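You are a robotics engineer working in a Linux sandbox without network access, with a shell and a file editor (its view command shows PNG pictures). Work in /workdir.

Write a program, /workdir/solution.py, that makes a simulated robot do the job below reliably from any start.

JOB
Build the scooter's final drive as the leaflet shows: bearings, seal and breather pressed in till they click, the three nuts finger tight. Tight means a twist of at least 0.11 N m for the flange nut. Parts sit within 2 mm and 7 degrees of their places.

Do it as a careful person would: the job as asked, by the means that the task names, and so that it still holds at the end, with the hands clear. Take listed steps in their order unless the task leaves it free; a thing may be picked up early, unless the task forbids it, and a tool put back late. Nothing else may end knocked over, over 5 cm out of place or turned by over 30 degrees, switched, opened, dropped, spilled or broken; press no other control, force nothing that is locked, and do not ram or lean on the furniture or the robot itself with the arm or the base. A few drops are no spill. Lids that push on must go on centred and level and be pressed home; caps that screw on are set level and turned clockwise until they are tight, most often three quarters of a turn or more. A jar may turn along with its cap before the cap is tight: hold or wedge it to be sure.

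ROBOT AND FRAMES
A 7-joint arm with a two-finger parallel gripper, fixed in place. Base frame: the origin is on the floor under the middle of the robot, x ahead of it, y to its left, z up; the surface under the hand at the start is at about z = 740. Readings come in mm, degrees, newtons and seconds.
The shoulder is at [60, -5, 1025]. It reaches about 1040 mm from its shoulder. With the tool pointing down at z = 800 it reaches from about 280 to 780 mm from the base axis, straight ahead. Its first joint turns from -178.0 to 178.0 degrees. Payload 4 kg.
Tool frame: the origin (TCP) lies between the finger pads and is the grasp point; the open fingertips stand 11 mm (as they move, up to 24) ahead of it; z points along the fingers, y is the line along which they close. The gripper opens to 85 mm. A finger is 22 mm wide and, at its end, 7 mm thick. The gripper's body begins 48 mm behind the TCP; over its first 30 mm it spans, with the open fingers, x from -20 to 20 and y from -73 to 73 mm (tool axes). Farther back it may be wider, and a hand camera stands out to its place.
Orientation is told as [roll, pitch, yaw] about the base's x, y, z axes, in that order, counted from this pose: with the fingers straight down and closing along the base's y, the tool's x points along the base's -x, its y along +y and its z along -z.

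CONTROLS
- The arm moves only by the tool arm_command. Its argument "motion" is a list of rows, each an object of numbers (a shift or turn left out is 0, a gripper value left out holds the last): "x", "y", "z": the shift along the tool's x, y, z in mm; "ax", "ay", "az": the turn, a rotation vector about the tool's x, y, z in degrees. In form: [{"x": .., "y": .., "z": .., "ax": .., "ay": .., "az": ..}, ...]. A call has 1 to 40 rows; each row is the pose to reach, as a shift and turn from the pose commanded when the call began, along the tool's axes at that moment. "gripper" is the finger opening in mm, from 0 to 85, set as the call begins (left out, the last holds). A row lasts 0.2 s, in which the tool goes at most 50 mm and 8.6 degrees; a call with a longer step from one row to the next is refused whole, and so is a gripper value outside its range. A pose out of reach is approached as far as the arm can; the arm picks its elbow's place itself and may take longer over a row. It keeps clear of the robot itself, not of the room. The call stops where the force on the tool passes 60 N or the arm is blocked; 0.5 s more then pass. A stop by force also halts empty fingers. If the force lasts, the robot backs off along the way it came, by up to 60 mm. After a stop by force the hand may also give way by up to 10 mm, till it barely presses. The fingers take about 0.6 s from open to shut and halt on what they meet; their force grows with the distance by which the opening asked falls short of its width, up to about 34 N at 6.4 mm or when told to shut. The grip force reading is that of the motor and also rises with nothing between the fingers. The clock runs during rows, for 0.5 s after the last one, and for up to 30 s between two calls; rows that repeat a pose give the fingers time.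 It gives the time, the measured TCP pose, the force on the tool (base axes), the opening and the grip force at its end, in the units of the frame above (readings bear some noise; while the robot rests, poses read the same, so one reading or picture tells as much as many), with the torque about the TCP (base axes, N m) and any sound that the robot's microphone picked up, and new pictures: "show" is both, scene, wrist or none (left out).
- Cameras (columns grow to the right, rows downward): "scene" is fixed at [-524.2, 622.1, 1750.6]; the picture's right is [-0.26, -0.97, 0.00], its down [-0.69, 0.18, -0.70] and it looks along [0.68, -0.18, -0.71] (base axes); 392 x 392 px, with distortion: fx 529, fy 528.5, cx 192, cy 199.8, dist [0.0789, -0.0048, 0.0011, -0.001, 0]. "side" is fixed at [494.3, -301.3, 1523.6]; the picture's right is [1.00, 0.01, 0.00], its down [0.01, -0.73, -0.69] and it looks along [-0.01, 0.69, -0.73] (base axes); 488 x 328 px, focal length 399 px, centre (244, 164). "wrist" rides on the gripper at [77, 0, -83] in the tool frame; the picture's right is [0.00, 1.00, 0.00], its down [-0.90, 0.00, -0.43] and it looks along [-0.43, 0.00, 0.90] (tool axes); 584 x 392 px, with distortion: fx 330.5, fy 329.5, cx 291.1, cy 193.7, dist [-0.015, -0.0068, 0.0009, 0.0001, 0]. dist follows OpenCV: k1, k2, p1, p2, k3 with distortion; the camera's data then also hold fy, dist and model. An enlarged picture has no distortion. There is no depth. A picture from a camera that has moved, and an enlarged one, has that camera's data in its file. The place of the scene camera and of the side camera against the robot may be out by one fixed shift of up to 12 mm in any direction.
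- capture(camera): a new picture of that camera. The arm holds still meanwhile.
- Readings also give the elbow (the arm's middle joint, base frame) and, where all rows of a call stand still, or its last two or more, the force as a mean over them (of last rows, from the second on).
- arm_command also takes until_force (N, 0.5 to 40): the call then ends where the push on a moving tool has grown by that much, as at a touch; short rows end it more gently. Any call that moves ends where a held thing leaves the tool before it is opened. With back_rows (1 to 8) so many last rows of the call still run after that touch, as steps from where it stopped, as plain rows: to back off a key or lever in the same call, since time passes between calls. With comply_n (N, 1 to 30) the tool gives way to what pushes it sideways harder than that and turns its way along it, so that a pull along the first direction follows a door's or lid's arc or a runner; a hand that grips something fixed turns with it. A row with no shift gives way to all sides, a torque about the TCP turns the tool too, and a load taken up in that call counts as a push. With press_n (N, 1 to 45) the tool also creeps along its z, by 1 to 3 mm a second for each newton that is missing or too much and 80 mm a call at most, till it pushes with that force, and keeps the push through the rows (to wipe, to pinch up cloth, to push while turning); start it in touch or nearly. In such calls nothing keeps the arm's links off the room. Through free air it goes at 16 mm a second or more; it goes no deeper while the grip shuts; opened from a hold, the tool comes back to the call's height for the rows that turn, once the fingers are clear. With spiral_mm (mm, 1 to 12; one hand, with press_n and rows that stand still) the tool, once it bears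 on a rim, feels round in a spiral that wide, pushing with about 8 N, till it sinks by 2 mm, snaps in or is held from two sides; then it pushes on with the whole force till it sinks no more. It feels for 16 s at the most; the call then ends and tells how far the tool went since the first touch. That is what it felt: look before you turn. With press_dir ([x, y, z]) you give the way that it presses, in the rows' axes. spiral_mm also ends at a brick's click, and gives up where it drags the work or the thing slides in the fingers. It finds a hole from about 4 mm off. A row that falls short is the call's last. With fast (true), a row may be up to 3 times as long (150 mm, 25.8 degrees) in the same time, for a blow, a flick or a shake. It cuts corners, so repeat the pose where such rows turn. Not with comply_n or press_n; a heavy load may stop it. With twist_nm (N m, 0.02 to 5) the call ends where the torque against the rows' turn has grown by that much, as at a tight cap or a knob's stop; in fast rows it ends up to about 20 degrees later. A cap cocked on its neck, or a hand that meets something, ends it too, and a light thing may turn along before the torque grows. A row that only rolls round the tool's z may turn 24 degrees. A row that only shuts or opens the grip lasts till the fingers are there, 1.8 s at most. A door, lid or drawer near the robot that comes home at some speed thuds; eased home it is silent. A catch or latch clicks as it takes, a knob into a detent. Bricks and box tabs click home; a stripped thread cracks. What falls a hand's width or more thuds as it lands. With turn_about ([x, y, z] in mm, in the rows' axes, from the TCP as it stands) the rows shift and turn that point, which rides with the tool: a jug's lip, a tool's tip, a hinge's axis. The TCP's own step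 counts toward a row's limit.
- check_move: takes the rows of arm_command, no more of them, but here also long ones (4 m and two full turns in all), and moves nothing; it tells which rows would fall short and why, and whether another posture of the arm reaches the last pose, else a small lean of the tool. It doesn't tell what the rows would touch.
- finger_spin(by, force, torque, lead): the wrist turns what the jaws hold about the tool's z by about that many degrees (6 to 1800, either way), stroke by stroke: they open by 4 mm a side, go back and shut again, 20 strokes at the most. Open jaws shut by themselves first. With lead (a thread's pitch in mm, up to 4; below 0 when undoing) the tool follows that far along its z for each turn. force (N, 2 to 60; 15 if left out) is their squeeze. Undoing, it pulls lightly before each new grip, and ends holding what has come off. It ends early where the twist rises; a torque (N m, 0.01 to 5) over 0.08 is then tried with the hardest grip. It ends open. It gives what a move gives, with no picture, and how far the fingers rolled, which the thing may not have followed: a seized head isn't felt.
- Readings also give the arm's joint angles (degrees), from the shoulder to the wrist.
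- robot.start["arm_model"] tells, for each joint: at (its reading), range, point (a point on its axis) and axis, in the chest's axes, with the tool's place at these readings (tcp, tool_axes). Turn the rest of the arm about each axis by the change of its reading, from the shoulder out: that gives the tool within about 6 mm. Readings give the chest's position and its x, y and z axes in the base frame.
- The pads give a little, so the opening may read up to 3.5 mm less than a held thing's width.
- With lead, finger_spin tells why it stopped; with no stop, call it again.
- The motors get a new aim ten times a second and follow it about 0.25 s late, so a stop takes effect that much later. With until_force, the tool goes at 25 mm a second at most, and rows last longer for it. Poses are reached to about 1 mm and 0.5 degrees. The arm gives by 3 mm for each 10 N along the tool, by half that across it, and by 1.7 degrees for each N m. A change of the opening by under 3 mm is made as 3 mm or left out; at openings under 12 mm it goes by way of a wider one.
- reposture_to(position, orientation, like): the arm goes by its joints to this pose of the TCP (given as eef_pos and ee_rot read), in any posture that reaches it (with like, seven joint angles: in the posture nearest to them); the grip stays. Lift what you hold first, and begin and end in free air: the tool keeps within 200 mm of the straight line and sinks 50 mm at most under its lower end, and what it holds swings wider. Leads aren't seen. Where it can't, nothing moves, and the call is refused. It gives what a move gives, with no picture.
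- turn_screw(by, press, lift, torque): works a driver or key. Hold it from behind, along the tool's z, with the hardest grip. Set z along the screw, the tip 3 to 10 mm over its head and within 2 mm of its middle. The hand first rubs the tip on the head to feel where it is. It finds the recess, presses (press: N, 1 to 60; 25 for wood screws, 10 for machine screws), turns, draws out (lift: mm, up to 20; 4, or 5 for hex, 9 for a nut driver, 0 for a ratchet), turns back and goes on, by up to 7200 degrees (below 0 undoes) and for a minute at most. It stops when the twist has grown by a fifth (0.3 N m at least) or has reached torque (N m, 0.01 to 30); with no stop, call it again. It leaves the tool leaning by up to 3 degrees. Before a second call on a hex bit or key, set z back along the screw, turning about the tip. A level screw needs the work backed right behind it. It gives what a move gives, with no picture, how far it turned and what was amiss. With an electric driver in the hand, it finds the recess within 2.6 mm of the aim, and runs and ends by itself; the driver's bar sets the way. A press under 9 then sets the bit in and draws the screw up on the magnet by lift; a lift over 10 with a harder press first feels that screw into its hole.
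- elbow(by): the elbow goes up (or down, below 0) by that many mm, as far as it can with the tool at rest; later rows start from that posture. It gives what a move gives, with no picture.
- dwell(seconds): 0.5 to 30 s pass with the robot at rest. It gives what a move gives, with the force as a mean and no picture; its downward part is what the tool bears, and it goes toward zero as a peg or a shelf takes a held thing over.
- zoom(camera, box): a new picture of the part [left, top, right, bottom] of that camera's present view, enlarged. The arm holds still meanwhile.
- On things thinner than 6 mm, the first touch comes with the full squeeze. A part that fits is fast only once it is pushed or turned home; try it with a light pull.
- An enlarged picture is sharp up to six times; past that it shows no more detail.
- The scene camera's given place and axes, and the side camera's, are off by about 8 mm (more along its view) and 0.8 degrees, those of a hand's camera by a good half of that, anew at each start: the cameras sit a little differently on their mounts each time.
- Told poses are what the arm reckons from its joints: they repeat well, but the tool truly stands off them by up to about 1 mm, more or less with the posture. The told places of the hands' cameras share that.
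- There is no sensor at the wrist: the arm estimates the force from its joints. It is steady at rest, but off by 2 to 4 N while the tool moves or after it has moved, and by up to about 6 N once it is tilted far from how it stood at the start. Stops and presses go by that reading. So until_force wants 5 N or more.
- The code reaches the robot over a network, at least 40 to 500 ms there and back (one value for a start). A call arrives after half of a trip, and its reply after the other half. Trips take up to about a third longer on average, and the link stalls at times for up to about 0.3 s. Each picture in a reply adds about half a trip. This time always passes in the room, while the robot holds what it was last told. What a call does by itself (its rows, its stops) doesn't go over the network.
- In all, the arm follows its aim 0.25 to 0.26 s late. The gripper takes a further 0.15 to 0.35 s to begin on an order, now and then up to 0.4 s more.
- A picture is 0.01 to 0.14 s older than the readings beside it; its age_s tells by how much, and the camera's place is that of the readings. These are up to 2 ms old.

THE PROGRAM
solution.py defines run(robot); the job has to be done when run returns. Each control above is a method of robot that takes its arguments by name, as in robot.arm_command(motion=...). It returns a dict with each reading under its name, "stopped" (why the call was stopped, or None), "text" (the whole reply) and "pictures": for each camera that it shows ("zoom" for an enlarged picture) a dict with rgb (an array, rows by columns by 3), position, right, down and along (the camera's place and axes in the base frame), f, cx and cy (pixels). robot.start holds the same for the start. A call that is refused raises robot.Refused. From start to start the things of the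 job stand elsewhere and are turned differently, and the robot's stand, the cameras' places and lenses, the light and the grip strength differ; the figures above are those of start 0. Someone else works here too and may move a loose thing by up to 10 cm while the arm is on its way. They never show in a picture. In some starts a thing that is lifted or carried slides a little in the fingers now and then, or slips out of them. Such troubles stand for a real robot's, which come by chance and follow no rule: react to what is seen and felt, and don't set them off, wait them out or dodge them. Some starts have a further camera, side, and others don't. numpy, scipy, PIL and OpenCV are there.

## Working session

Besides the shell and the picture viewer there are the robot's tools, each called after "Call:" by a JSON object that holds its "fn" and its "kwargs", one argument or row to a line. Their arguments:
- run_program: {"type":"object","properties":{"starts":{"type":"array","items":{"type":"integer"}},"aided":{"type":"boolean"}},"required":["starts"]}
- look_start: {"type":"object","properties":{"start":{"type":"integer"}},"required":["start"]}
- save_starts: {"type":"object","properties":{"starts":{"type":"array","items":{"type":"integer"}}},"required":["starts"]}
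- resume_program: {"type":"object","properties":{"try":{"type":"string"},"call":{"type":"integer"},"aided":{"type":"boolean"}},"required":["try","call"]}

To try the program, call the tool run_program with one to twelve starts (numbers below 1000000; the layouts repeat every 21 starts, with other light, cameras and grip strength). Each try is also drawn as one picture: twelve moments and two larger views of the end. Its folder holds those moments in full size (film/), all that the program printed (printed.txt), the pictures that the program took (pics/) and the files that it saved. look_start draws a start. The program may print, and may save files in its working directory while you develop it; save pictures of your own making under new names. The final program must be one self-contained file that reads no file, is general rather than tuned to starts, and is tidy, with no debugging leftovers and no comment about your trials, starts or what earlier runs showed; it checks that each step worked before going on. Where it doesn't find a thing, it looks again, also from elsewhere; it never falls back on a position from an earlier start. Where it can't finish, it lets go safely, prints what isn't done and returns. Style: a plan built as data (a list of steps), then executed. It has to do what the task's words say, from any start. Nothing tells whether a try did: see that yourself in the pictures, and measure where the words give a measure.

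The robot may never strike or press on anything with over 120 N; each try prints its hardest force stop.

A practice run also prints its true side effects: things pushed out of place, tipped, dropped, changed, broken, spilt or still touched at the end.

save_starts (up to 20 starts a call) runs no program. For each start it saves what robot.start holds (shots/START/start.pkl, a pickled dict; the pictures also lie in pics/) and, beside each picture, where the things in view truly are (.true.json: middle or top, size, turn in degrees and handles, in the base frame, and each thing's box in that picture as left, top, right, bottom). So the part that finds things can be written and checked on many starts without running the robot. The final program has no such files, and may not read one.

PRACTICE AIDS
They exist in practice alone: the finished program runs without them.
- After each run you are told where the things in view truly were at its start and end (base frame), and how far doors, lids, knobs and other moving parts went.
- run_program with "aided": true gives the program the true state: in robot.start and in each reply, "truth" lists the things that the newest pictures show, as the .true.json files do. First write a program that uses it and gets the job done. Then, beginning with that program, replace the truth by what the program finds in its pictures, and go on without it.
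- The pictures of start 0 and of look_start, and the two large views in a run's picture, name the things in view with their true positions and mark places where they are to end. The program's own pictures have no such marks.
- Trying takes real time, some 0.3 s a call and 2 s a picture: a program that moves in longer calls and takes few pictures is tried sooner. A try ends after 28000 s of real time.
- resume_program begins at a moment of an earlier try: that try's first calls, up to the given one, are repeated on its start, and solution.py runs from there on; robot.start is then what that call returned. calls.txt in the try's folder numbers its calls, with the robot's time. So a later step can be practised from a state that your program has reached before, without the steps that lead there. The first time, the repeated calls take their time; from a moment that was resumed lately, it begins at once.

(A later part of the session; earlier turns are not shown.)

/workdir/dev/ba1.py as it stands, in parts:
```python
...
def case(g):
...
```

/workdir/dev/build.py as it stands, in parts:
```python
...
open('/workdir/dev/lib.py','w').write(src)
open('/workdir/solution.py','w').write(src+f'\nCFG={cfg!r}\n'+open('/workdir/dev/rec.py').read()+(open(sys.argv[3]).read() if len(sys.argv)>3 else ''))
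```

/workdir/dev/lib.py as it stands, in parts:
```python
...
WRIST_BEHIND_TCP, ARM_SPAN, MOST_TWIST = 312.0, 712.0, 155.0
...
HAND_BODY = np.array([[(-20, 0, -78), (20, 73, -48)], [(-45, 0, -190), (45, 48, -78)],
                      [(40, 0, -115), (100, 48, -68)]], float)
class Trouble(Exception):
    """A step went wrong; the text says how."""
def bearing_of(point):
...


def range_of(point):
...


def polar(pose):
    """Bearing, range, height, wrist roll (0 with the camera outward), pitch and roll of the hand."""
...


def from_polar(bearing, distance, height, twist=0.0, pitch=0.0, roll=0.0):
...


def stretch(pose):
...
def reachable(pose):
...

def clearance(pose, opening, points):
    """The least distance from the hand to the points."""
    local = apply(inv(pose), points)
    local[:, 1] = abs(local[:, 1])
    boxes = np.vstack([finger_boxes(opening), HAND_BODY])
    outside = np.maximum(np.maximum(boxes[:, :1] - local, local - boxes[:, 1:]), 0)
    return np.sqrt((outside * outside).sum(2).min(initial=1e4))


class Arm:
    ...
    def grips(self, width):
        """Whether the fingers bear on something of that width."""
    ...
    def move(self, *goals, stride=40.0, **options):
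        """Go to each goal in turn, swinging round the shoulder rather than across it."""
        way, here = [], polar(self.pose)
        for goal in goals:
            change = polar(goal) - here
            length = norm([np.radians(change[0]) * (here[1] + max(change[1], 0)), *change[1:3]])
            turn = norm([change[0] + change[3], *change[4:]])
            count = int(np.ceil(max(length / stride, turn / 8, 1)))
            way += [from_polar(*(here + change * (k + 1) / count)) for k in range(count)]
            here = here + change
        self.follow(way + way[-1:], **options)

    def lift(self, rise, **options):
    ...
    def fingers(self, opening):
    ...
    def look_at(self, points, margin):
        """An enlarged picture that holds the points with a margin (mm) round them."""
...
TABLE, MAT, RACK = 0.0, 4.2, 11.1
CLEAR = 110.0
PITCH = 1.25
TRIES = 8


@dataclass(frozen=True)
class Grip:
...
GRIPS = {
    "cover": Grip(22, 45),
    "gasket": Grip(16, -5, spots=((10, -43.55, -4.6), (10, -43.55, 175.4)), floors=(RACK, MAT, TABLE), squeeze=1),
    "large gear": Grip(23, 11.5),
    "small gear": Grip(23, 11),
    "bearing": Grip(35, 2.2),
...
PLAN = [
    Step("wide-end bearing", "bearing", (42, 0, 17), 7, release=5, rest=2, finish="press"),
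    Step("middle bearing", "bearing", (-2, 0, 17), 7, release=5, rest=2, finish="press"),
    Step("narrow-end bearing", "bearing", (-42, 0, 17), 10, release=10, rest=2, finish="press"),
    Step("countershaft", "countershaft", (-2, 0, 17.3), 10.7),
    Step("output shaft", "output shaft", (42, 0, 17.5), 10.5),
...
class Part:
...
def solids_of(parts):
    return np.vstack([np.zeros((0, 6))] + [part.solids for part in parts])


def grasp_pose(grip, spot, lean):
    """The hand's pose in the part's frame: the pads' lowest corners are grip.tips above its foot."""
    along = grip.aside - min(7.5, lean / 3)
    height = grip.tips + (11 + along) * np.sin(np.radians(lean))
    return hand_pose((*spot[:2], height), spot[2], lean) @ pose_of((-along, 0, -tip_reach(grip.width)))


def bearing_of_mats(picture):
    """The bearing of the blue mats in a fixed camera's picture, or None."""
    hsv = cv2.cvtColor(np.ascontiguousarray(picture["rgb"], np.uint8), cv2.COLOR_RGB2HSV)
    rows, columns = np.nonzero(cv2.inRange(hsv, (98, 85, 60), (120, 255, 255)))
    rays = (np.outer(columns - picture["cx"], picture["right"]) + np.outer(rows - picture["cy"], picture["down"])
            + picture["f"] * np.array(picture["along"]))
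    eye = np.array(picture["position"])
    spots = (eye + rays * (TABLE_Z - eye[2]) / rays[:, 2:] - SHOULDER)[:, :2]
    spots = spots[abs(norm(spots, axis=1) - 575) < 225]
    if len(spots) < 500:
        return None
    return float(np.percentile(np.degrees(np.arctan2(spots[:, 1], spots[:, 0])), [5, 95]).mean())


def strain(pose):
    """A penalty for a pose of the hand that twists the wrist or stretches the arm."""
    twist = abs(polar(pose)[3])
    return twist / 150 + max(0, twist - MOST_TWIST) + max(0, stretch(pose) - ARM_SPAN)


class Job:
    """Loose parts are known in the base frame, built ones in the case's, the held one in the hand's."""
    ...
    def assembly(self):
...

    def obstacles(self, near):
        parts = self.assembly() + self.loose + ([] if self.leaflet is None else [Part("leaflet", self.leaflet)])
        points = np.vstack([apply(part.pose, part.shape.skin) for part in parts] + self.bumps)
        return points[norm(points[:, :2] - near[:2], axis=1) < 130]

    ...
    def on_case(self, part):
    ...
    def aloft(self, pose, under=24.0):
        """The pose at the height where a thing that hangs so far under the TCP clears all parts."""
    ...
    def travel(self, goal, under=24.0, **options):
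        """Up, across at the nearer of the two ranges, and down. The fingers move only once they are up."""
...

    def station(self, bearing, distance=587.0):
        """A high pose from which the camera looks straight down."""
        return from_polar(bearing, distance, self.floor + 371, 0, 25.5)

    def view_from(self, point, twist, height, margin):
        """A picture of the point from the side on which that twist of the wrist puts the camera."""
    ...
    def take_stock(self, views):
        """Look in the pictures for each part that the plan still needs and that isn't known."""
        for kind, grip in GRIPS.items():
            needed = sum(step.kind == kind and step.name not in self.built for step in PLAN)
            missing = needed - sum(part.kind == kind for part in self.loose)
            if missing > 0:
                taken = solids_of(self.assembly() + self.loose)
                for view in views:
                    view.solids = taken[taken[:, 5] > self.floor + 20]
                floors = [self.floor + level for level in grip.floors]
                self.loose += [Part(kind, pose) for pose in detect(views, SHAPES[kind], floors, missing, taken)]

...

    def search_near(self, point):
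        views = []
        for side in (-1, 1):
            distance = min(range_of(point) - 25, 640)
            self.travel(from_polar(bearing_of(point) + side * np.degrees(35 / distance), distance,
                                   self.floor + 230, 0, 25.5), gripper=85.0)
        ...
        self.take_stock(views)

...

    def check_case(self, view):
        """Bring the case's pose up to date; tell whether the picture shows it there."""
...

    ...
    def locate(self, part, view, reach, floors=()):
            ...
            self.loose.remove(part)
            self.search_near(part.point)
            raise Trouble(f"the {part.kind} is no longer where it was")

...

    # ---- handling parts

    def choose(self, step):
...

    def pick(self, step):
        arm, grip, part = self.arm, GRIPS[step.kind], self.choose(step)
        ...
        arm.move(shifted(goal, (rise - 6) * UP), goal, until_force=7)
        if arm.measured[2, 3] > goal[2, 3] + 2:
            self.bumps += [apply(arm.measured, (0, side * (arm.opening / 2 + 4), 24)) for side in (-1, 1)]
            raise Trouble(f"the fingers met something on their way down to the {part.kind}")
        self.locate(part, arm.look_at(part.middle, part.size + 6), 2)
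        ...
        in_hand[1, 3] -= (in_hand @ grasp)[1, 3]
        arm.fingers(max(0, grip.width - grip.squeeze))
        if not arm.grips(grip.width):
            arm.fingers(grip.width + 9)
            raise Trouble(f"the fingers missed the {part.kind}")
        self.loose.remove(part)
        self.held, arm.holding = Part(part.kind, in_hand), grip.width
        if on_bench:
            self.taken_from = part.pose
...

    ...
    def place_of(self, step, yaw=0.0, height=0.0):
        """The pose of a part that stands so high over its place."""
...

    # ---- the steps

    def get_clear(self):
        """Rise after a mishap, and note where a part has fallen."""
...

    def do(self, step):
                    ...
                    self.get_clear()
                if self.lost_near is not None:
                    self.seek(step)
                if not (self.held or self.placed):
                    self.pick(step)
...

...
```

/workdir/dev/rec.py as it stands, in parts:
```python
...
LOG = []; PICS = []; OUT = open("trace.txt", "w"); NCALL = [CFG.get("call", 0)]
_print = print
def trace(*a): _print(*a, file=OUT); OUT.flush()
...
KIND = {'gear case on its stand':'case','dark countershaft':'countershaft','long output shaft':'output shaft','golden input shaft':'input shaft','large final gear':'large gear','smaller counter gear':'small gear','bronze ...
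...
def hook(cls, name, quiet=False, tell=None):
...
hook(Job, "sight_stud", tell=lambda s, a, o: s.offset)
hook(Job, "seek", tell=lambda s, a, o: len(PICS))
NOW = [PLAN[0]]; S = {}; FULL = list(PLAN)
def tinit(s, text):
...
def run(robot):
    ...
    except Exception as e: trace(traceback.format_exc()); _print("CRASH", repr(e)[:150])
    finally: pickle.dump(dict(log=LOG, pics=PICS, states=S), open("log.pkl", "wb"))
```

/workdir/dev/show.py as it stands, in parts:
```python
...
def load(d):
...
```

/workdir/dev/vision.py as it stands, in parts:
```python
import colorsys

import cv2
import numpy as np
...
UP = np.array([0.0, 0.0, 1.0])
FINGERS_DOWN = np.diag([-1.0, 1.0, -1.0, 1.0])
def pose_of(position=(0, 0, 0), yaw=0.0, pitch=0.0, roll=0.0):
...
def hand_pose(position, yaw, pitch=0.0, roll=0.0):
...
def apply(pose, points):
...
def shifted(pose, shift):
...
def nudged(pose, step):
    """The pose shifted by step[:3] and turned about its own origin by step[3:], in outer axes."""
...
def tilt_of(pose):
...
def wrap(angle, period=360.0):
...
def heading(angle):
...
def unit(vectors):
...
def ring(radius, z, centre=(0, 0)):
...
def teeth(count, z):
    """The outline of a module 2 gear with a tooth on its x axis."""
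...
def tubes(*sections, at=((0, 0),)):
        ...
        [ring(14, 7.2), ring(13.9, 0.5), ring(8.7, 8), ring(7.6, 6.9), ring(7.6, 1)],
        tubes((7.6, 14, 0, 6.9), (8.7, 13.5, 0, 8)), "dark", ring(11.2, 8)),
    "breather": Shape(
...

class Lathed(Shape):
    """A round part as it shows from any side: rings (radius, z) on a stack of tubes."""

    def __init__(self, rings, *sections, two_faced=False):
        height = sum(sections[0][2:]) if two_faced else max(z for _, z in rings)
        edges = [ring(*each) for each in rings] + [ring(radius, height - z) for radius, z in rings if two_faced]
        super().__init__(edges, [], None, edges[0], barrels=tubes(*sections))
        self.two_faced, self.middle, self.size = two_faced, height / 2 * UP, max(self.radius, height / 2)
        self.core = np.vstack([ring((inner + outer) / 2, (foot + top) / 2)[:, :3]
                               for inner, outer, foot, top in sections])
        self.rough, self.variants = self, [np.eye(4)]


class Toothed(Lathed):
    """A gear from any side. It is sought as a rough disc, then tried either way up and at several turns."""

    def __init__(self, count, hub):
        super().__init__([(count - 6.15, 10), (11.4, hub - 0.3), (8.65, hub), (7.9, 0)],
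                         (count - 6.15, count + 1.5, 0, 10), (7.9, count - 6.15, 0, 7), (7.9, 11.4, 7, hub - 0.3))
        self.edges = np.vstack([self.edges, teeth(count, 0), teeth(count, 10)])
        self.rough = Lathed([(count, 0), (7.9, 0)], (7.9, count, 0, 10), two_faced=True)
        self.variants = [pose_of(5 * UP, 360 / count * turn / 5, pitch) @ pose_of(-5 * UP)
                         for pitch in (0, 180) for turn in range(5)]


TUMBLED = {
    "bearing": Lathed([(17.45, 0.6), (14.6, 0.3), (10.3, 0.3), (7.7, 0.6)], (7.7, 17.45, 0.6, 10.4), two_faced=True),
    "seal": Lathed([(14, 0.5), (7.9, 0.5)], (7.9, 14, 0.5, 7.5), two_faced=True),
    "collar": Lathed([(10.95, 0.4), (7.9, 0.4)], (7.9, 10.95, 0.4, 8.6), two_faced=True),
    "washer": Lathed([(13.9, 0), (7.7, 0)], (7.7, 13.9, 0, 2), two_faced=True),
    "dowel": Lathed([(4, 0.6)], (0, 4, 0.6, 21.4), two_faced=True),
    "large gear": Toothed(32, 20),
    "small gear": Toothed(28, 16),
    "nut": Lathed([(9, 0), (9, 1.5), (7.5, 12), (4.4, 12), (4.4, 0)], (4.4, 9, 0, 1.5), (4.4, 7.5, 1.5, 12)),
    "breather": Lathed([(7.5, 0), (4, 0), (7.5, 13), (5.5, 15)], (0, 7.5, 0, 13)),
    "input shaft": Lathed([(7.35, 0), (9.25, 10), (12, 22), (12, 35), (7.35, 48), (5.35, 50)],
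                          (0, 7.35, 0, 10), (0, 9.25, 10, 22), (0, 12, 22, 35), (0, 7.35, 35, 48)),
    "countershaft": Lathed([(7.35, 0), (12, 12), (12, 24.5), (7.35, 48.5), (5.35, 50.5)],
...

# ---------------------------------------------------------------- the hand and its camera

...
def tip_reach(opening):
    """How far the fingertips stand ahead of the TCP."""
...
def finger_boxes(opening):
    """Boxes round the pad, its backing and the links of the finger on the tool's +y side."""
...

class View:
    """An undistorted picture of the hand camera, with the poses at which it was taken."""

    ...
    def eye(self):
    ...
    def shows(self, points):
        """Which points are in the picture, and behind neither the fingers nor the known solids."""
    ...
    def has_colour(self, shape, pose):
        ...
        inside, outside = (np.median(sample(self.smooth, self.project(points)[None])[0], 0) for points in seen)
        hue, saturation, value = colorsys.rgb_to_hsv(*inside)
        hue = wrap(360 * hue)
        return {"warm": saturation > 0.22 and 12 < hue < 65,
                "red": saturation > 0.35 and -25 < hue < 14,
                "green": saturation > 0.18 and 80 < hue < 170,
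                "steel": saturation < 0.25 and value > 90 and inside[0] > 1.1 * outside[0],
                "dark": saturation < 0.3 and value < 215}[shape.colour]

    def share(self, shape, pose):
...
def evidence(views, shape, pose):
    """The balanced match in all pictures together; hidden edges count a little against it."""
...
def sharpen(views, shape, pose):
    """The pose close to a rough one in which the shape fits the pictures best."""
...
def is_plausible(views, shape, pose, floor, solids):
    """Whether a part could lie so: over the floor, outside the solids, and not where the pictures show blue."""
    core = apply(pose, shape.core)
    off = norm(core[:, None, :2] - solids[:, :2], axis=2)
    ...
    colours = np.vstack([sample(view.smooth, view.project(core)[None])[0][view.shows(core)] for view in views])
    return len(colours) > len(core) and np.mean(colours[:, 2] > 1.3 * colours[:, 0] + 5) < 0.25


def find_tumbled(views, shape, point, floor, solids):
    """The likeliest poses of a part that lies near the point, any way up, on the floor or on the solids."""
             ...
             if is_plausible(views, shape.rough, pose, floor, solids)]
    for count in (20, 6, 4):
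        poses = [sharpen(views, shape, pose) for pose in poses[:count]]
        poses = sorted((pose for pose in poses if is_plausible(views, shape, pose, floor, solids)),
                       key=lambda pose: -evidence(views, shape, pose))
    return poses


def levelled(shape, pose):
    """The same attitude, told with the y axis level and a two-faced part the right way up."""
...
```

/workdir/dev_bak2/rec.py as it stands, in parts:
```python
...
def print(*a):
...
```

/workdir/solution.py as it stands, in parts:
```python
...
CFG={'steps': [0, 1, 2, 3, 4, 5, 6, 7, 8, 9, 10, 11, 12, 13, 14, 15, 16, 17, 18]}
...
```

```bash
cd /workdir && python3 - <<'EOF'
p='dev/vision.py';s=open(p).read()
def rep(a,b,n=1):
    global s
    assert s.count(a)==n,(a,s.count(a)); s=s.replace(a,b)
rep("import colorsys\n\n","import itertools\n\n")
rep('''        hue, saturation, value = colorsys.rgb_to_hsv(*inside)
        hue = wrap(360 * hue)
        return {"warm": saturation > 0.22 and 12 < hue < 65,
                "red": saturation > 0.35 and -25 < hue < 14,
                "green": saturation > 0.18 and 80 < hue < 170,
                "steel": saturation < 0.25 and value > 90 and inside[0] > 1.1 * outside[0],
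                "dark": saturation < 0.3 and value < 215}[shape.colour]
''','''        return tinted(inside, shape.colour)[0] and (shape.colour != "steel" or inside[0] > 1.1 * outside[0])
''')
rep('''class View:''','''def tinted(samples, colour):
    """Which of the RGB samples are of that colour."""
    hue, saturation, value = cv2.cvtColor(np.float32(samples).reshape(1, -1, 3), cv2.COLOR_RGB2HSV)[0].T
    hue = wrap(hue)
    return {"warm": (saturation > 0.22) & (hue > 12) & (hue < 65),
            "red": (saturation > 0.35) & (hue > -25) & (hue < 14),
            "green": (saturation > 0.18) & (hue > 80) & (hue < 170),
            "steel": (saturation < 0.25) & (value > 90),
            "dark": (saturation < 0.3) & (value < 215),
            "black": (saturation < 0.3) & (value < 150)}[colour]


class View:''')
rep('''(8.7, 13.5, 0, 8)), "dark"''','''(8.7, 13.5, 0, 8)), "black"''')
a=s.index('class Lathed(Shape):');b=s.index('# ---------------------------------------------------------------- the hand and its camera')
s=s[:a]+'''class Lathed(Shape):
    """A round part as it shows from any side: rings (radius, z) on a stack of tubes."""

    def __init__(self, colour, rings, *sections, two_faced=False):
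        height = sum(sections[0][2:]) if two_faced else max(z for _, z in rings)
        edges = [ring(*each) for each in rings] + [ring(radius, height - z) for radius, z in rings if two_faced]
        core = np.vstack([ring((inner + outer) / 2, (foot + top) / 2) for inner, outer, foot, top in sections])
        super().__init__(edges, [], colour, core, barrels=tubes(*sections))
        self.two_faced, self.middle, self.size = two_faced, height / 2 * UP, max(self.radius, height / 2)
        self.rough, self.variants = self, [np.eye(4)]


class Toothed(Lathed):
    """A gear from any side. It is sought as a rough disc, then tried either way up and at several turns."""

    def __init__(self, count, hub, colour):
        super().__init__(colour, [(count - 6.15, 10), (11.4, hub - 0.3), (8.65, hub), (7.9, 0)],
                         (count - 6.15, count + 1.5, 0, 10), (7.9, count - 6.15, 0, 7), (7.9, 11.4, 7, hub - 0.3))
        self.edges = np.vstack([self.edges, teeth(count, 0), teeth(count, 10)])
        self.rough = Lathed(colour, [(count, 0), (7.9, 0)], (7.9, count, 0, 10), two_faced=True)
        self.variants = [pose_of(5 * UP, 360 / count * turn / 5, pitch) @ pose_of(-5 * UP)
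                         for pitch in (0, 180) for turn in range(5)]


TUMBLED = {
    "bearing": Lathed("warm", [(17.45, 0.6), (14.6, 0.3), (10.3, 0.3), (7.7, 0.6)], (7.7, 17.45, 0.6, 10.4),
                      two_faced=True),
    "seal": Lathed("black", [(14, 0.5), (7.9, 0.5)], (7.9, 14, 0.5, 7.5), two_faced=True),
    "collar": Lathed("warm", [(10.95, 0.4), (7.9, 0.4)], (7.9, 10.95, 0.4, 8.6), two_faced=True),
    "washer": Lathed("steel", [(13.9, 0), (7.7, 0)], (7.7, 13.9, 0, 2), two_faced=True),
    "large gear": Toothed(32, 20, "dark"),
    "small gear": Toothed(28, 16, "steel"),
    "nut": Lathed("warm", [(9, 0), (9, 1.5), (7.5, 12), (4.4, 12), (4.4, 0)], (4.4, 9, 0, 1.5), (4.4, 7.5, 1.5, 12)),
    "breather": Lathed("red", [(7.5, 0), (4, 0), (7.5, 13), (5.5, 15)], (0, 7.5, 0, 13)),
}

'''+s[b:]
rep('''over the floor, outside the solids, and not where the pictures show blue."""
    core = apply(pose, shape.core)''','''over the floor, outside the solids, and where its colour shows."""
    core = apply(pose, shape.patch)''')
rep('''np.mean(colours[:, 2] > 1.3 * colours[:, 0] + 5) < 0.25''','''tinted(colours, shape.colour).mean() > 0.15''')
rep('''    for count in (20, 6, 4):
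        poses = [sharpen(views, shape, pose) for pose in poses[:count]]
        poses = sorted((pose for pose in poses if is_plausible(views, shape, pose, floor, solids)),
                       key=lambda pose: -evidence(views, shape, pose))
    return poses
''','''    for count in (20, 6, 4):
        tried, poses = [sharpen(views, shape, pose) for pose in poses[:count]], []
        for pose in sorted(tried, key=lambda pose: -evidence(views, shape, pose)):
            if (all(norm(apply(pose, shape.middle) - apply(other, shape.middle)) > 3 for other in poses)
                    and is_plausible(views, shape, pose, floor, solids)):
                poses.append(pose)
    return poses
''')
open(p,'w').write(s)

p='dev/arm.py';s=open(p).read()
rep('''def clearance(pose, opening, points):''','''def lean_of(pose):
    return 180 - tilt_of(pose)


def hand_boxes(opening):
    """Boxes round the half of the hand on the tool's +y side."""
    return np.vstack([finger_boxes(opening), HAND_BODY])


def lowest(pose, opening):
    """The height of the hand's lowest corner."""
    upward = pose[2, 0], -abs(pose[2, 1]), pose[2, 2]
    return pose[2, 3] + (hand_boxes(opening) * upward).min(1).sum(1).min()


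def clearance(pose, opening, points):''')
rep('''    boxes = np.vstack([finger_boxes(opening), HAND_BODY])
    outside''','''    boxes = hand_boxes(opening)
    outside''')
rep("turn = norm([change[0] + change[3], *change[4:]])","turn = np.hypot(abs(change[0] + change[3]) + abs(change[5]), change[4])")
open(p,'w').write(s)

p='dev/job.py';s=open(p).read()
rep("TRIES = 8\n","TRIES = 8\nMOST_LEAN = 48.0\nPLATE = np.stack(np.meshgrid(range(-100, 101, 5), range(-65, 66, 5), 11.2), -1).reshape(-1, 3)\n")
rep('''def bearing_of_mats(picture):''','''def cross_grasps(shape, pose):
    """Poses of the hand that take a tumbled part across a diameter, each with the width taken and a penalty."""
    for (*_, radius, foot, top), yaw, pitch in itertools.product(shape.solids, range(0, 360, 15), range(0, 360, 6)):
        level = (foot + top) / 2 + max(0, (top - foot) / 2 - 1.5) * np.cos(np.radians(pitch))
        hand = pose @ hand_pose(level * UP, yaw, pitch)
        if lean_of(hand) <= MOST_LEAN and reachable(hand):
            for aside, depth in itertools.product((0, -7, 7), (9, 5, 2.5)):
                yield (hand @ pose_of((aside, 0, depth - tip_reach(2 * radius))), 2 * radius,
                       abs(aside) / 14 + (9 - depth) / 8)


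def unrest(tilt):
    """A penalty for setting a part down so tilted: it flops, stands on edge or, past that, lies on its head."""
    return np.interp(tilt, [0, 60, 92, 96], [0, 1.5, 3, 6])


def bearing_of_mats(picture):''')
rep('''"""A penalty for a pose of the hand that twists the wrist or stretches the arm."""
    twist = abs(polar(pose)[3])
    return twist / 150 + max(0, twist - MOST_TWIST) + max(0, stretch(pose) - ARM_SPAN)''','''"""A penalty for a pose of the hand that twists the wrist, or stretches or folds the arm."""
    twist, span = abs(polar(pose)[3]), stretch(pose)
    return twist / 150 + max(0, twist - MOST_TWIST) + max(0, span - ARM_SPAN, (330 - span) / 20)''')
rep('''    def obstacles(self, near):''','''    def missing(self, kind):
        """How many parts of the kind the plan needs beyond the known ones."""
        needed = sum(step.kind == kind and step.name not in self.built for step in PLAN)
        return needed - sum(part.kind == kind for part in self.loose)

    def obstacles(self, near, reach=130):''')
rep('''for part in parts] + self.bumps)
        return points[norm(points[:, :2] - near[:2], axis=1) < 130]''','''for part in parts]
                           + [apply(self.case, PLATE)] + self.bumps)
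        return points[norm(points[:, :2] - near[:2], axis=1) < reach]

    def note_bump(self):
        """Keep in mind that something is in the way where the fingertips are."""
        self.bumps += [apply(self.arm.measured, (x, side * (self.arm.opening / 2 + 4), tip_reach(self.arm.opening)))
                       for x in (-8, 0, 8) for side in (-1, 1)]''')
rep('''            needed = sum(step.kind == kind and step.name not in self.built for step in PLAN)
            missing = needed - sum(part.kind == kind for part in self.loose)
            if missing > 0:''','''            missing = self.missing(kind)
            if missing > 0:''')
rep('''    def station(self, bearing''','''    def lean_over(self, goal, **options):
        """Travel to a pose in which the hand leans, turning the wrist first while it is upright."""
        bearing, _, _, twist, *_ = polar(goal)
        self.travel(self.aloft(from_polar(bearing, 520, 0, twist), self.under), self.under, **options)
        self.travel(goal, self.under)

    def station(self, bearing''')
a=s.index('    def search_near(self, point):');b=s.index('    def check_case(self, view):')
s=s[:a]+'''    def views_over(self, point):
        views = []
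        for side in (-1, 1):
            distance = min(range_of(point) - 25, 740)
            self.travel(from_polar(bearing_of(point) + side * np.degrees(35 / distance), distance,
                                   self.floor + 230, 0, 25.5), gripper=85.0)
            views.append(self.arm.look_at(point, 140))
        return views

    def find_fallen(self, kind, point):
        """The pose of a part that lies any way up near the point, borne out by close pictures; or None."""
        shape, solids = TUMBLED[kind], solids_of(self.assembly() + self.loose)
        views = self.views_over(point) + [self.view_from(point, twist, 190, 100) for twist in (0, 120, -120)]
        for view in views:
            view.solids = solids
        for pose in find_tumbled(views, shape, point, self.floor, solids)[:3]:
            if evidence(views, shape, pose) > 0.25:
                close = [self.view_from(apply(pose, shape.middle), twist, CLEAR + 34, shape.size + 15)
                         for twist in (-120, 0, 120)] + views[:2]
                for view in close:
                    view.solids = solids
                pose = sharpen(close, shape, pose)
                if evidence(close, shape, pose) > 0.42:
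                    return levelled(shape, pose)
        return None

'''+s[b:]
rep('''            self.search_near(part.point)
            raise''','''            self.take_stock(self.views_over(part.point))
            if self.missing(part.kind):
                self.lost_near = part.point
            raise''')
rep('''    # ---- handling parts
''','''    def approach(self, shape, hand):
        """The last poses on the way to a tumbled part: straight down, then along the fingers."""
        before = hand @ pose_of((0, 0, -shape.size - 6))
        return [shifted(before, 60 * UP), shifted(before, 25 * UP), before, (before + hand) / 2, hand]

    def plan_cross_grasp(self, shape, pose):
        """The hand's pose and the width for taking a tumbled part so that it can be turned toward upright."""
        skin = apply(pose, shape.skin)
        points, ground = np.vstack([self.obstacles(pose[:3, 3], 220), skin]), min(skin[:, 2].min(), self.floor + MAT)
        options = []
        for hand, width, penalty in cross_grasps(shape, pose):
            left = tilt_of(FINGERS_DOWN @ inv(hand) @ pose) - MOST_LEAN
            options.append((-penalty - unrest(left) - lean_of(hand) / 80 - strain(hand), hand, width))
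        best = (-np.inf, None, None)
        for merit, hand, width in sorted(options, key=lambda option: -option[0]):
            if merit > best[0]:
                room = min(lowest(hand, width + 9) - ground,
                           *(clearance(step, width + 9, points) for step in self.approach(shape, hand)))
                merit -= np.interp(room, [-20, 0, 1, 3.5], [30, 10, 2.5, 0])
                best = max(best, (merit, hand, width), key=lambda option: option[0])
        if best[1] is None:
            raise Trouble("the fallen part is out of reach")
        return best[1:]

    def plan_setting_down(self, shape, in_hand, width):
        """The hand's pose that has a tumbled part on its old spot, as nearly upright as may be."""
        spot, hanging = self.taken_from[:3, 3], FINGERS_DOWN @ in_hand
        points, hinge, options = self.obstacles(spot, 220), unit(np.cross(hanging[:3, 2], UP)), []
        for lean, yaw in itertools.product(np.linspace(0, min(MOST_LEAN, tilt_of(hanging)), 5), range(0, 360, 15)):
            hand = pose_of(yaw=yaw) @ nudged(FINGERS_DOWN, [0, 0, 0, *(lean * hinge)])
            foot = apply(hand @ in_hand, shape.skin)[:, 2].min()
            drop = max(0, foot + 2 - lowest(hand, width + 6))
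            hand = shifted(hand, spot - (*apply(hand @ in_hand, shape.middle)[:2], foot - drop))
            room = min(clearance(shifted(hand, rise * UP), width + 6, points) for rise in (0, 25, 60))
            options.append((np.interp(room, [0, 1, 4], [-10, -3, 0]) - unrest(tilt_of(hand @ in_hand)) - drop / 12
                            - lean / 80 - strain(hand) - strain(self.aloft(hand, self.under)), hand))
        return max(options, key=lambda option: option[0])[1]

    # ---- handling parts
''')
rep('''        if arm.measured[2, 3] > goal[2, 3] + 2:
            self.bumps += [apply(arm.measured, (0, side * (arm.opening / 2 + 4), 24)) for side in (-1, 1)]
''','''        if arm.measured[2, 3] > goal[2, 3] + max(2, 1 - grip.tips):
            self.note_bump()
''')
rep('''        arm.fingers(max(0, grip.width - grip.squeeze))
        if not arm.grips(grip.width):
            arm.fingers(grip.width + 9)
            raise Trouble(f"the fingers missed the {part.kind}")
        self.loose.remove(part)
        self.held, arm.holding = Part(part.kind, in_hand), grip.width
''','''        self.grip(part.kind, grip.width)
        self.loose.remove(part)
        self.held = Part(part.kind, in_hand)
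''')
rep('''    def pick(self, step):''','''    def grip(self, kind, width):
        self.arm.fingers(max(0, width - GRIPS[kind].squeeze))
        if not self.arm.grips(width):
            self.arm.fingers(width + 9)
            raise Trouble(f"the fingers missed the {kind}")
        self.arm.holding = width

    def pick(self, step):''')
rep('''    # ---- the steps
''','''    # ---- fallen parts

    def bring_back(self, kind, pose):
        """Carry a tumbled part to the spot that it came from, turning it toward upright on the way."""
        arm, shape = self.arm, TUMBLED[kind]
        self.under = 24 + shape.size
        hand, width = self.plan_cross_grasp(shape, pose)
        start, *way = self.approach(shape, hand)
        self.lean_over(start, gripper=width + 9.0)
        arm.move(*way, until_force=7)
        if norm(arm.measured[:3, 3] - hand[:3, 3]) > 2.5:
            self.note_bump()
            arm.lift(1.5)
        self.grip(kind, width)
        in_hand = inv(arm.pose) @ pose
        try:
            arm.lift(14, stride=5)
            goal = self.plan_setting_down(shape, in_hand, width)
            self.lean_over(shifted(goal, 25 * UP))
            arm.move(shifted(goal, 16 * UP), shifted(goal, -UP), until_force=6)
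            arm.fingers(width + 6)
            arm.lift(30, stride=10)
        finally:
            arm.holding, self.lost_near = None, apply(arm.pose @ in_hand, shape.middle)

    def seek(self, step):
        """Look for a fallen part, close by and then farther round, and deal with it as it lies."""
        point, pose = self.lost_near * (1, 1, 0) + (self.floor + 15) * UP, None
        if step.kind in TUMBLED:
            spots = [point, *(point + 180 * heading(bearing_of(point) + np.array([0, 60, -60, 120, -120, 180])))]
            poses = (self.find_fallen(step.kind, spot) for spot in spots if 330 < range_of(spot) < 950)
            pose = next((pose for pose in poses if pose is not None), None)
        self.lost_near = None
        if pose is None:
            self.take_stock(self.views_over(point))
            return
        part, offset = Part(step.kind, pose_of(pose[:3, 3])), (inv(self.place_of(step)) @ pose)[:3, 3]
        if tilt_of(pose) < 8 and norm(offset[:2]) < 2 and offset[2] < step.entry:
            self.placed = part
        elif tilt_of(pose) < 5 and part.point[2] < self.floor + MAT + 3 and not self.on_case(part):
            self.loose.append(part)
        else:
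            self.lost_near = part.point
            self.bring_back(step.kind, pose)

    # ---- the steps
''')
rep('''                if self.lost_near is not None:
                    self.seek(step)
''','''                for _ in range(6):
                    if self.lost_near is not None:
                        self.seek(step)
''')
open(p,'w').write(s)
EOF
grep -n "search_near\|colorsys" dev/vision.py dev/arm.py dev/job.py; grep -h "TROUBLE" runs/01[5-9]*/trace.txt | sort | uniq -c | sort -rn | head -20
python3 - <<'EOF'
import glob,re,collections
c=collections.Counter()
for f in glob.glob('/workdir/runs/*/trace.txt'):
    st=None
    for l in open(f):
        if l.startswith('=== step'): st=l.split()[2]
        if 'TROUBLE the part slipped' in l: c[st]+=1
print(c)
EOF
python3 dev/build.py "range(0,19)"; python3 dev/lint.py dev/lib.py; python3 -c "
import json;d=json.load(open('start0/pics/000_wrist.true.json')) if 0 else None" ; ls shots/0/pics | head; head -c 900 shots/0/pics/*wrist.true.json
```

```text
      7 # first nut: TROUBLE the nut doesn't go in
      7 # TROUBLE no large gear is to be seen
      5 # cover: TROUBLE the cover is no longer where it was
      4 # second nut: TROUBLE the nut doesn't go in
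      4 # TROUBLE the part slipped out of the fingers
      3 # seal: TROUBLE no seal is to be seen
      2 # wide-end bearing: TROUBLE the bearing is no longer where it was
      2 # small gear: TROUBLE the part slipped out of the fingers
      2 # narrow-end bearing: TROUBLE the part slipped out of the fingers
      2 # narrow-end bearing: TROUBLE the fingers met something on their way down to the bearing
      2 # large gear: TROUBLE the part slipped out of the fingers
      2 # TROUBLE the bearing doesn't go down
      2 # TROUBLE test
      1 # wide-end bearing: TROUBLE the part slipped out of the fingers
      1 # third nut: TROUBLE the nut is no longer where it was
      1 # seal: TROUBLE the part slipped out of the fingers
      1 # breather: TROUBLE the breather doesn't go in
      1 # TROUBLE the fingers missed the collar
      1 # TROUBLE the fingers met something on their way down to the bearing
      1 # TROUBLE the collar is no longer where it was
Counter({'5': 3, '2': 2, '8': 2, '17': 2, '0': 1, '1': 1, '6': 1})
undefined set()
unused ['run']
Lathed {'radius'}
long lines [] lines 1734
000_scene.json
000_scene.png
000_scene.true.json
000_side.json
000_side.png
000_side.true.json
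000_wrist.json
000_wrist.png
000_wrist.true.json
{"time_s": 0.0, "things": [{"name": "gear case on its stand", "centre": [498.0, 455.0, 783.0], "size": [200.0, 130.0, 86.0], "yaw": -42.0, "tilt": 0, "foot_top_z": [740.0, 826.0], "box": [409, 78, 593, 257]}, {"name": "dark countershaft", "centre": [605.0, 301.0, 770.0], "size": [28.0, 28.0, 50.0], "yaw": -45.0, "tilt": 0, "foot_top_z": [744.0, 795.0], "box": [365, 235, 387, 264]}, {"name": "long output shaft", "centre": [654.0, 251.0, 785.0], "size": [19.0, 19.0, 80.0], "yaw": -45.0, "tilt": 0, "foot_top_z": [744.0, 825.0], "box": [332, 265, 350, 307]}, {"name": "golden input shaft", "centre": [668.0, 210.0, 769.0], "size": [28.0, 28.0, 50.0], "yaw": -150.0, "tilt": 0, "foot_top_z": [744.0, 794.0], "box": [301, 269, 321, 299]}, {"name": "large final gear", "centre": [542.0, 219.0, 754.0], "size": [68.0, 68.0, 20.0], "yaw": -45.0, "tilt": 0, "foot_top_z": [744.0, 764.0], "box": [294, 177
```

```bash
cd /workdir && python3 - <<'EOF'
p='dev/job.py';s=open(p).read()
def rep(a,b,n=1):
    global s
    assert s.count(a)==n,(a,s.count(a)); s=s.replace(a,b)
rep('''                for _ in range(6):
                    if self.lost_near is not None:
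                        self.seek(step)
''','''                if self.lost_near is not None and not self.seek(step):
                    continue
''')
rep("TRIES = 8","TRIES = 12")
rep('''        """Look for a fallen part, close by and then farther round, and deal with it as it lies."""''','''        """Look for a fallen part, close by and then farther round. Tell False if it had to be moved."""''')
rep('''            self.take_stock(self.views_over(point))
            return
''','''            self.take_stock(self.views_over(point))
            return True
''')
rep('''            self.bring_back(step.kind, pose)
''','''            self.bring_back(step.kind, pose)
        return self.lost_near is None
''')
open(p,'w').write(s)

p='dev/rec.py';s=open(p).read()
rep('''hook(Job, "seek", tell=lambda s, a, o: len(PICS))
''','''def truth_of(kind):
    return [(t["centre"], t["tilt"]) for t in getattr(SPY[0], "__dict__", {}).get("truth") or [] if KIND.get(t["name"]) == kind]
def told(sh, P): return np.round(apply(P, sh.middle), 1).tolist(), round(tilt_of(levelled(sh, P)))
_find = find_tumbled; CASES = []
def find_tumbled(views, shape, point, floor, solids):
    t = time.process_time(); R = _find(views, shape, point, floor, solids)
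    CASES.append(dict(views=[v.idx for v in views], kind=NOW[0].kind, point=point, floor=floor, solids=solids, found=R))
    trace("# tumbled", len(CASES) - 1, CASES[-1]["views"], "cpu %.0f" % (time.process_time() - t), [(round(float(evidence(views, shape, P)), 2), *told(shape, P)) for P in R[:3]], "truth", truth_of(NOW[0].kind))
    return R
_evidence = evidence
def evidence(views, shape, pose):
    q = _evidence(views, shape, pose)
    if views[0].idx > views[-1].idx: trace("# close", [v.idx for v in views], round(q, 2), *told(shape, pose))
    return q
hook(Job, "find_fallen", True, lambda s, a, o: None if o is None else (told(TUMBLED[a[0]], o), "case", np.round(apply(inv(s.case) @ o, TUMBLED[a[0]].middle)).tolist()))
hook(Job, "plan_cross_grasp", True, lambda s, a, o: (polar(o[0]).round(), o[1], "room %.1f" % clearance(o[0], o[1] + 9, s.obstacles(o[0][:3, 3], 220)), "low %.1f" % (lowest(o[0], o[1] + 9) - s.floor)))
hook(Job, "plan_setting_down", True, lambda s, a, o: (polar(o).round(), "tilt", round(tilt_of(o @ a[1]))))
''')
rep("pickle.dump(dict(log=LOG,","pickle.dump(dict(cases=CASES, log=LOG,")
open(p,'w').write(s)
EOF
cat > dev/x3.py <<'EOF'

# ---- deliberate drops
RNG = np.random.default_rng(int(abs(hash(tuple(CFG["steps"])))) % 1000)
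DROPS = {2: 1, 5: 2, 6: 1, 8: 1, 17: 2}
Job.screw = lambda s, step, height: None
_place = Job.place
def _drop(s, step):
    k = FULL.index(step); rng = np.random.default_rng(int(abs(s.case[0, 3]) * 1000) + 17 * k + DROPS.get(k, 0))
    if DROPS.get(k, 0) == 0: return _place(s, step)
    DROPS[k] -= 1; share = rng.uniform(0.3, 1.0)
    spot = share * apply(s.case, step.place) + (1 - share) * s.taken_from[:3, 3] + rng.normal(0, 10, 3)
    lean = rng.choice([0, 0, 25, 60]) if "gear" not in step.kind else rng.choice([0, 50, 80, 80])
    goal = from_polar(bearing_of(spot), min(range_of(spot), 620), s.floor + CLEAR + (s.under if lean == 0 else 50), rng.choice([-90, 90]), lean)
    s.lean_over(goal); s.arm.fingers(GRIPS[step.kind].width + 25)
    trace("# DROP", step.kind, lean, np.round(apply(inv(s.case), spot)))
    raise Trouble("dropped")
Job.place = _drop
_do2 = Job.do
def _go(s, step):
    try: _do2(s, step)
    except (Trouble, KeyError) as e:
        trace("# FAILED", step.name, e); _print("FAILED", step.name); s.held = s.placed = s.lost_near = None; s.get_clear()
Job.do = _go
EOF
python3 dev/build.py "[0,1,2,3,4,5,6,7,8,13,17]" - dev/x3.py; python3 dev/lint.py dev/lib.py
```

```text
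undefined set()
unused ['run']
Lathed {'radius'}
long lines [] lines 1734
```

```bash
cd /workdir && python3 dev/build.py "[2,5]" - dev/x3.py
```

```text
(no output)
```

Call:
{"fn": "run_program", "kwargs": {
  "starts": [0,1,2,3],
  "aided": true
}}

```text
start 0: the program ran to its end; ended at 132 s after 54 calls; force stops 0; side effects: none; picture: runs/020_start0/film.png
truly, at the start (base frame, mm): gear case on its stand middle [498.0, 455.0, 783.0], turned -42.0 degrees; dark countershaft middle [605.0, 301.0, 770.0], turned -45.0 degrees; long output shaft middle [654.0, 251.0, 785.0], turned -45.0 degrees; golden input shaft middle [668.0, 210.0, 769.0], turned -150.0 degrees; large final gear middle [542.0, 219.0, 754.0], turned -45.0 degrees; smaller counter gear middle [587.0, 100.0, 752.0], turned 132.0 degrees; bronze collar middle [801.0, 238.0, 748.0], turned -134.0 degrees; countershaft washer middle [753.0, 152.0, 752.0], turned -45.0 degrees; case dowel middle [705.0, 104.0, 755.0], turned -45.0 degrees; case dowel middle [663.0, 62.0, 755.0], turned -45.0 degrees; green case gasket middle [177.0, 551.0, 752.0], turned -52.0 degrees; gear case cover middle [293.0, 641.0, 774.0], turned -52.0 degrees; ball bearing middle [653.0, 349.0, 749.0], turned -45.0 degrees; ball bearing middle [681.0, 301.0, 749.0], turned 168.0 degrees; ball bearing middle [752.0, 250.0, 749.0], turned -45.0 degrees; flange nut middle [239.0, 772.0, 750.0], turned -52.0 degrees
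truly, at the end (base frame, mm): gear case on its stand middle [498.0, 455.0, 783.0], turned -42.0 degrees; dark countershaft middle [605.0, 301.0, 770.0], turned -45.0 degrees; long output shaft middle [654.0, 251.0, 785.0], turned -45.0 degrees; golden input shaft middle [668.0, 210.0, 769.0], turned -150.0 degrees; large final gear middle [542.0, 219.0, 754.0], turned -45.0 degrees; smaller counter gear middle [587.0, 100.0, 752.0], turned 132.0 degrees; bronze collar middle [801.0, 238.0, 748.0], turned -134.0 degrees; countershaft washer middle [753.0, 152.0, 752.0], turned -45.0 degrees; green case gasket middle [177.0, 551.0, 752.0], turned -52.0 degrees; gear case cover middle [293.0, 641.0, 774.0], turned -52.0 degrees; ball bearing middle [653.0, 349.0, 749.0], turned -45.0 degrees; ball bearing middle [681.0, 301.0, 749.0], turned 168.0 degrees; ball bearing middle [467.0, 484.0, 764.0], turned 1.0 degrees; flange nut middle [239.0, 772.0, 750.0], turned -52.0 degrees; flange nut middle [196.0, 738.0, 750.0], turned -52.0 degrees; flange nut middle [153.0, 704.0, 750.0], turned -52.0 degrees
2 dropped
CRASH IndexError('list index out of range')

start 1: the program ran to its end; ended at 132 s after 54 calls; force stops 0; side effects: none; picture: runs/020_start1/film.png
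truly, at the start (base frame, mm): gear case on its stand middle [393.0, -414.0, 783.0], turned -136.0 degrees; dark countershaft middle [208.0, -528.0, 770.0], turned -131.0 degrees; long output shaft middle [162.0, -581.0, 785.0], turned -131.0 degrees; golden input shaft middle [117.0, -634.0, 770.0], turned -131.0 degrees; large final gear middle [122.0, -472.0, 754.0], turned -131.0 degrees; smaller counter gear middle [37.0, -519.0, 752.0], turned -85.0 degrees; bronze collar middle [303.0, -634.0, 744.0], turned 129.0 degrees; countershaft washer middle [71.0, -688.0, 752.0], turned -131.0 degrees; case dowel middle [19.0, -643.0, 755.0], turned -131.0 degrees; case dowel middle [-26.0, -605.0, 755.0], turned -131.0 degrees; green case gasket middle [473.0, -122.0, 752.0], turned -131.0 degrees; gear case cover middle [583.0, -219.0, 774.0], turned -131.0 degrees; ball bearing middle [220.0, -779.0, 745.0], turned 78.0 degrees; ball bearing middle [226.0, -600.0, 749.0], turned 157.0 degrees; ball bearing middle [168.0, -679.0, 749.0], turned -131.0 degrees; flange nut middle [702.0, -142.0, 750.0], turned -131.0 degrees
truly, at the end (base frame, mm): gear case on its stand middle [393.0, -414.0, 783.0], turned -136.0 degrees; dark countershaft middle [208.0, -528.0, 770.0], turned -131.0 degrees; long output shaft middle [162.0, -581.0, 785.0], turned -131.0 degrees; golden input shaft middle [117.0, -634.0, 770.0], turned -131.0 degrees; large final gear middle [122.0, -472.0, 754.0], turned -131.0 degrees; smaller counter gear middle [37.0, -519.0, 752.0], turned -85.0 degrees; bronze collar middle [303.0, -634.0, 744.0], turned 129.0 degrees; countershaft washer middle [71.0, -688.0, 752.0], turned -131.0 degrees; case dowel middle [19.0, -643.0, 755.0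], turned -131.0 degrees; case dowel middle [-26.0, -605.0, 755.0], turned -131.0 degrees; green case gasket middle [473.0, -122.0, 752.0], turned -131.0 degrees; gear case cover middle [583.0, -219.0, 774.0], turned -131.0 degrees; ball bearing middle [374.0, -427.0, 769.0], turned 68.0 degrees; ball bearing middle [226.0, -600.0, 749.0], turned 157.0 degrees; ball bearing middle [168.0, -679.0, 749.0], turned -131.0 degrees; flange nut middle [702.0, -142.0, 750.0], turned -131.0 degrees
2 dropped
CRASH IndexError('list index out of range')

start 2: the program ran to its end; ended at 135 s after 54 calls; force stops 0; side effects: none; picture: runs/020_start2/film.png
truly, at the start (base frame, mm): gear case on its stand middle [390.0, 436.0, 783.0], turned 120.0 degrees; dark countershaft middle [486.0, 253.0, 770.0], turned -50.0 degrees; long output shaft middle [531.0, 199.0, 785.0], turned -50.0 degrees; golden input shaft middle [575.0, 145.0, 770.0], turned -50.0 degrees; large final gear middle [416.0, 178.0, 754.0], turned -50.0 degrees; smaller counter gear middle [485.0, 120.0, 752.0], turned -1.0 degrees; bronze collar middle [581.0, 375.0, 744.0], turned -21.0 degrees; countershaft washer middle [620.0, 91.0, 752.0], turned -50.0 degrees; case dowel middle [567.0, 48.0, 755.0], turned -50.0 degrees; case dowel middle [521.0, 10.0, 755.0], turned -50.0 degrees; green case gasket middle [94.0, 509.0, 752.0], turned -43.0 degrees; gear case cover middle [194.0, 617.0, 774.0], turned -43.0 degrees; ball bearing middle [538.0, 296.0, 749.0], turned -50.0 degrees; ball bearing middle [591.0, 226.0, 749.0], turned 125.0 degrees; ball bearing middle [628.0, 189.0, 749.0], turned -50.0 degrees; flange nut middle [120.0, 737.0, 750.0], turned -43.0 degrees
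truly, at the end (base frame, mm): gear case on its stand middle [390.0, 436.0, 783.0], turned 120.0 degrees; dark countershaft middle [486.0, 253.0, 770.0], turned -50.0 degrees; long output shaft middle [531.0, 199.0, 785.0], turned -50.0 degrees; golden input shaft middle [575.0, 145.0, 770.0], turned -50.0 degrees; large final gear middle [416.0, 178.0, 754.0], turned -50.0 degrees; smaller counter gear middle [485.0, 120.0, 752.0], turned -1.0 degrees; bronze collar middle [581.0, 375.0, 744.0], turned -21.0 degrees; countershaft washer middle [620.0, 91.0, 752.0], turned -50.0 degrees; case dowel middle [567.0, 48.0, 755.0], turned -50.0 degrees; case dowel middle [521.0, 10.0, 755.0], turned -50.0 degrees; green case gasket middle [94.0, 509.0, 752.0], turned -43.0 degrees; gear case cover middle [194.0, 617.0, 774.0], turned -43.0 degrees; ball bearing middle [538.0, 296.0, 749.0], turned -50.0 degrees; ball bearing middle [591.0, 226.0, 749.0], turned 125.0 degrees; ball bearing middle [471.0, 417.0, 757.0], turned -45.0 degrees; flange nut middle [120.0, 737.0, 750.0], turned -43.0 degrees
2 dropped
CRASH IndexError('list index out of range')

start 3: the program ran to its end; ended at 132 s after 54 calls; force stops 0; side effects: none; picture: runs/020_start3/film.png
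truly, at the start (base frame, mm): gear case on its stand middle [379.0, 485.0, 783.0], turned -52.0 degrees; dark countershaft middle [482.0, 322.0, 770.0], turned -42.0 degrees; long output shaft middle [534.0, 275.0, 785.0], turned -42.0 degrees; golden input shaft middle [585.0, 199.0, 769.0], turned 171.0 degrees; large final gear middle [423.0, 238.0, 754.0], turned -42.0 degrees; smaller counter gear middle [508.0, 119.0, 752.0], turned -52.0 degrees; bronze collar middle [577.0, 443.0, 744.0], turned -101.0 degrees; countershaft washer middle [637.0, 181.0, 752.0], turned -42.0 degrees; green case gasket middle [96.0, 575.0, 752.0], turned -45.0 degrees; gear case cover middle [196.0, 662.0, 774.0], turned -51.0 degrees; ball bearing middle [518.0, 383.0, 749.0], turned -82.0 degrees; ball bearing middle [580.0, 325.0, 749.0], turned -42.0 degrees; ball bearing middle [631.0, 278.0, 749.0], turned -42.0 degrees; flange nut middle [131.0, 803.0, 750.0], turned -45.0 degrees; flange nut middle [92.0, 764.0, 750.0], turned -45.0 degrees; flange nut middle [53.0, 725.0, 750.0], turned -45.0 degrees
truly, at the end (base frame, mm): gear case on its stand middle [379.0, 485.0, 783.0], turned -52.0 degrees; dark countershaft middle [482.0, 322.0, 770.0], turned -42.0 degrees; long output shaft middle [534.0, 275.0, 785.0], turned -42.0 degrees; golden input shaft middle [585.0, 199.0, 769.0], turned 171.0 degrees; large final gear middle [423.0, 238.0, 754.0], turned -42.0 degrees; smaller counter gear middle [508.0, 119.0, 752.0], turned -52.0 degrees; bronze collar middle [577.0, 443.0, 744.0], turned -101.0 degrees; countershaft washer middle [637.0, 181.0, 752.0], turned -42.0 degrees; green case gasket middle [96.0, 575.0, 752.0], turned -45.0 degrees; gear case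 cover middle [196.0, 662.0, 774.0], turned -51.0 degrees; ball bearing middle [518.0, 383.0, 749.0], turned -82.0 degrees; ball bearing middle [580.0, 325.0, 749.0], turned -42.0 degrees; ball bearing middle [353.0, 517.0, 764.0], turned 85.0 degrees; flange nut middle [131.0, 803.0, 750.0], turned -45.0 degrees; flange nut middle [92.0, 764.0, 750.0], turned -45.0 degrees; flange nut middle [53.0, 725.0, 750.0], turned -45.0 degrees
2 dropped
CRASH IndexError('list index out of range')
```

```bash
cd /workdir && tail -22 runs/020_start0/trace.txt | cut -c1-200
```

```text
    poses = (self.find_fallen(step.kind, spot) for spot in spots if 330 < range_of(spot) < 950)
             ~~~~~~~~~~~~~~~~^^^^^^^^^^^^^^^^^
  File "solution.py", line 1781, in new
    try: out = old(s, *a, **k)
               ~~~^^^^^^^^^^^^
  File "solution.py", line 1238, in find_fallen
    for pose in find_tumbled(views, shape, point, self.floor, solids)[:3]:
                ~~~~~~~~~~~~^^^^^^^^^^^^^^^^^^^^^^^^^^^^^^^^^^^^^^^^^
  File "solution.py", line 1795, in find_tumbled
    t = time.process_time(); R = _find(views, shape, point, floor, solids)
                                 ~~~~~^^^^^^^^^^^^^^^^^^^^^^^^^^^^^^^^^^^^
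  File "solution.py", line 722, in find_tumbled
    tried, poses = [sharpen(views, shape, pose) for pose in poses[:count]], []
                    ~~~~~~~^^^^^^^^^^^^^^^^^^^^
  File "solution.py", line 695, in sharpen
    return best_of(views, shape, [fit(views, shape, start, (4, 4, 4, 12, 12, 12), reaches=(2, 1.5, 1, 0.7, 0.5))
                                  ~~~^^^^^^^^^^^^^^^^^^^^^^^^^^^^^^^^^^^^^^^^^^^^^^^^^^^^^^^^^^^^^^^^^^^^^^^^^^^
  File "solution.py", line 1767, in fit
    kind = [n for n, x in SHAPES.items() if x is shape][0]
           ~~~~~~~~~~~~~~~~~~~~~~~~~~~~~~~~~~~~~~~~~~~~^^^
IndexError: list index out of range
```

```bash
cd /workdir && sed -i 's/    kind = \[n for n, x in SHAPES.items() if x is shape\]\[0\]/    kind = ([n for n, x in SHAPES.items() if x is shape] + [None])[0]/' dev/rec.py && python3 dev/build.py "[2,5]" - dev/x3.py && cat > dev/t22.py <<'EOF'
from show import *
D=pickle.load(open('runs/019_start35/log.pkl','rb'));st=D['states'][5]
j=Job.__new__(Job);j.__dict__.update(st['d']);j.loose=[Part(*p) for p in st['loose']];j.built={k:Part(*p) for k,p in st['built'].items()}
g=[p for p in j.loose if p.kind=='large gear'][0];j.loose.remove(g);j.taken_from=g.pose;sh=TUMBLED['large gear'];j.under=24+sh.size
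P=levelled(sh,pose_of((392.8,314.1,762),0,180))
for r in range(3):
    t=time.time();h,w=j.plan_cross_grasp(sh,P);t1=time.time();ih=inv(h)@P;G=j.plan_setting_down(sh,ih,w)
    print('tilt',tilt_of(P).round(),polar(h).round(),w,'room',clearance(h,w+9,j.obstacles(h[:3,3],220)).round(1),'low',(lowest(h,w+9)-j.floor).round(1),'->',polar(G).round(),tilt_of(G@ih).round(),'low',(lowest(G,w+9)-j.floor).round(1),'%.1f %.1f'%(t1-t,time.time()-t1))
    P=levelled(sh,G@ih)
EOF
python3 dev/t22.py
```

```text
tilt 180.0 [ 43. 454. 764.  47.  48.   0.] 67.0 room 9.1 low 5.0 -> [ 26. 431. 784.   4. -48.   0.] 84.0 low 12.9 1.2 0.2
tilt 84.0 [ 26. 419. 786.  -2.  17. -16.] 67.0 room 20.0 low 16.4 -> [ 26. 424. 766.   4. -36.   0.] 30.0 low 6.9 0.4 0.2
tilt 30.0 [ 26. 419. 769.   4.   0.   0.] 67.0 room 17.1 low 13.6 -> [ 26. 420. 765.   4.  -8.   0.] 22.0 low 7.6 0.9 0.2
```

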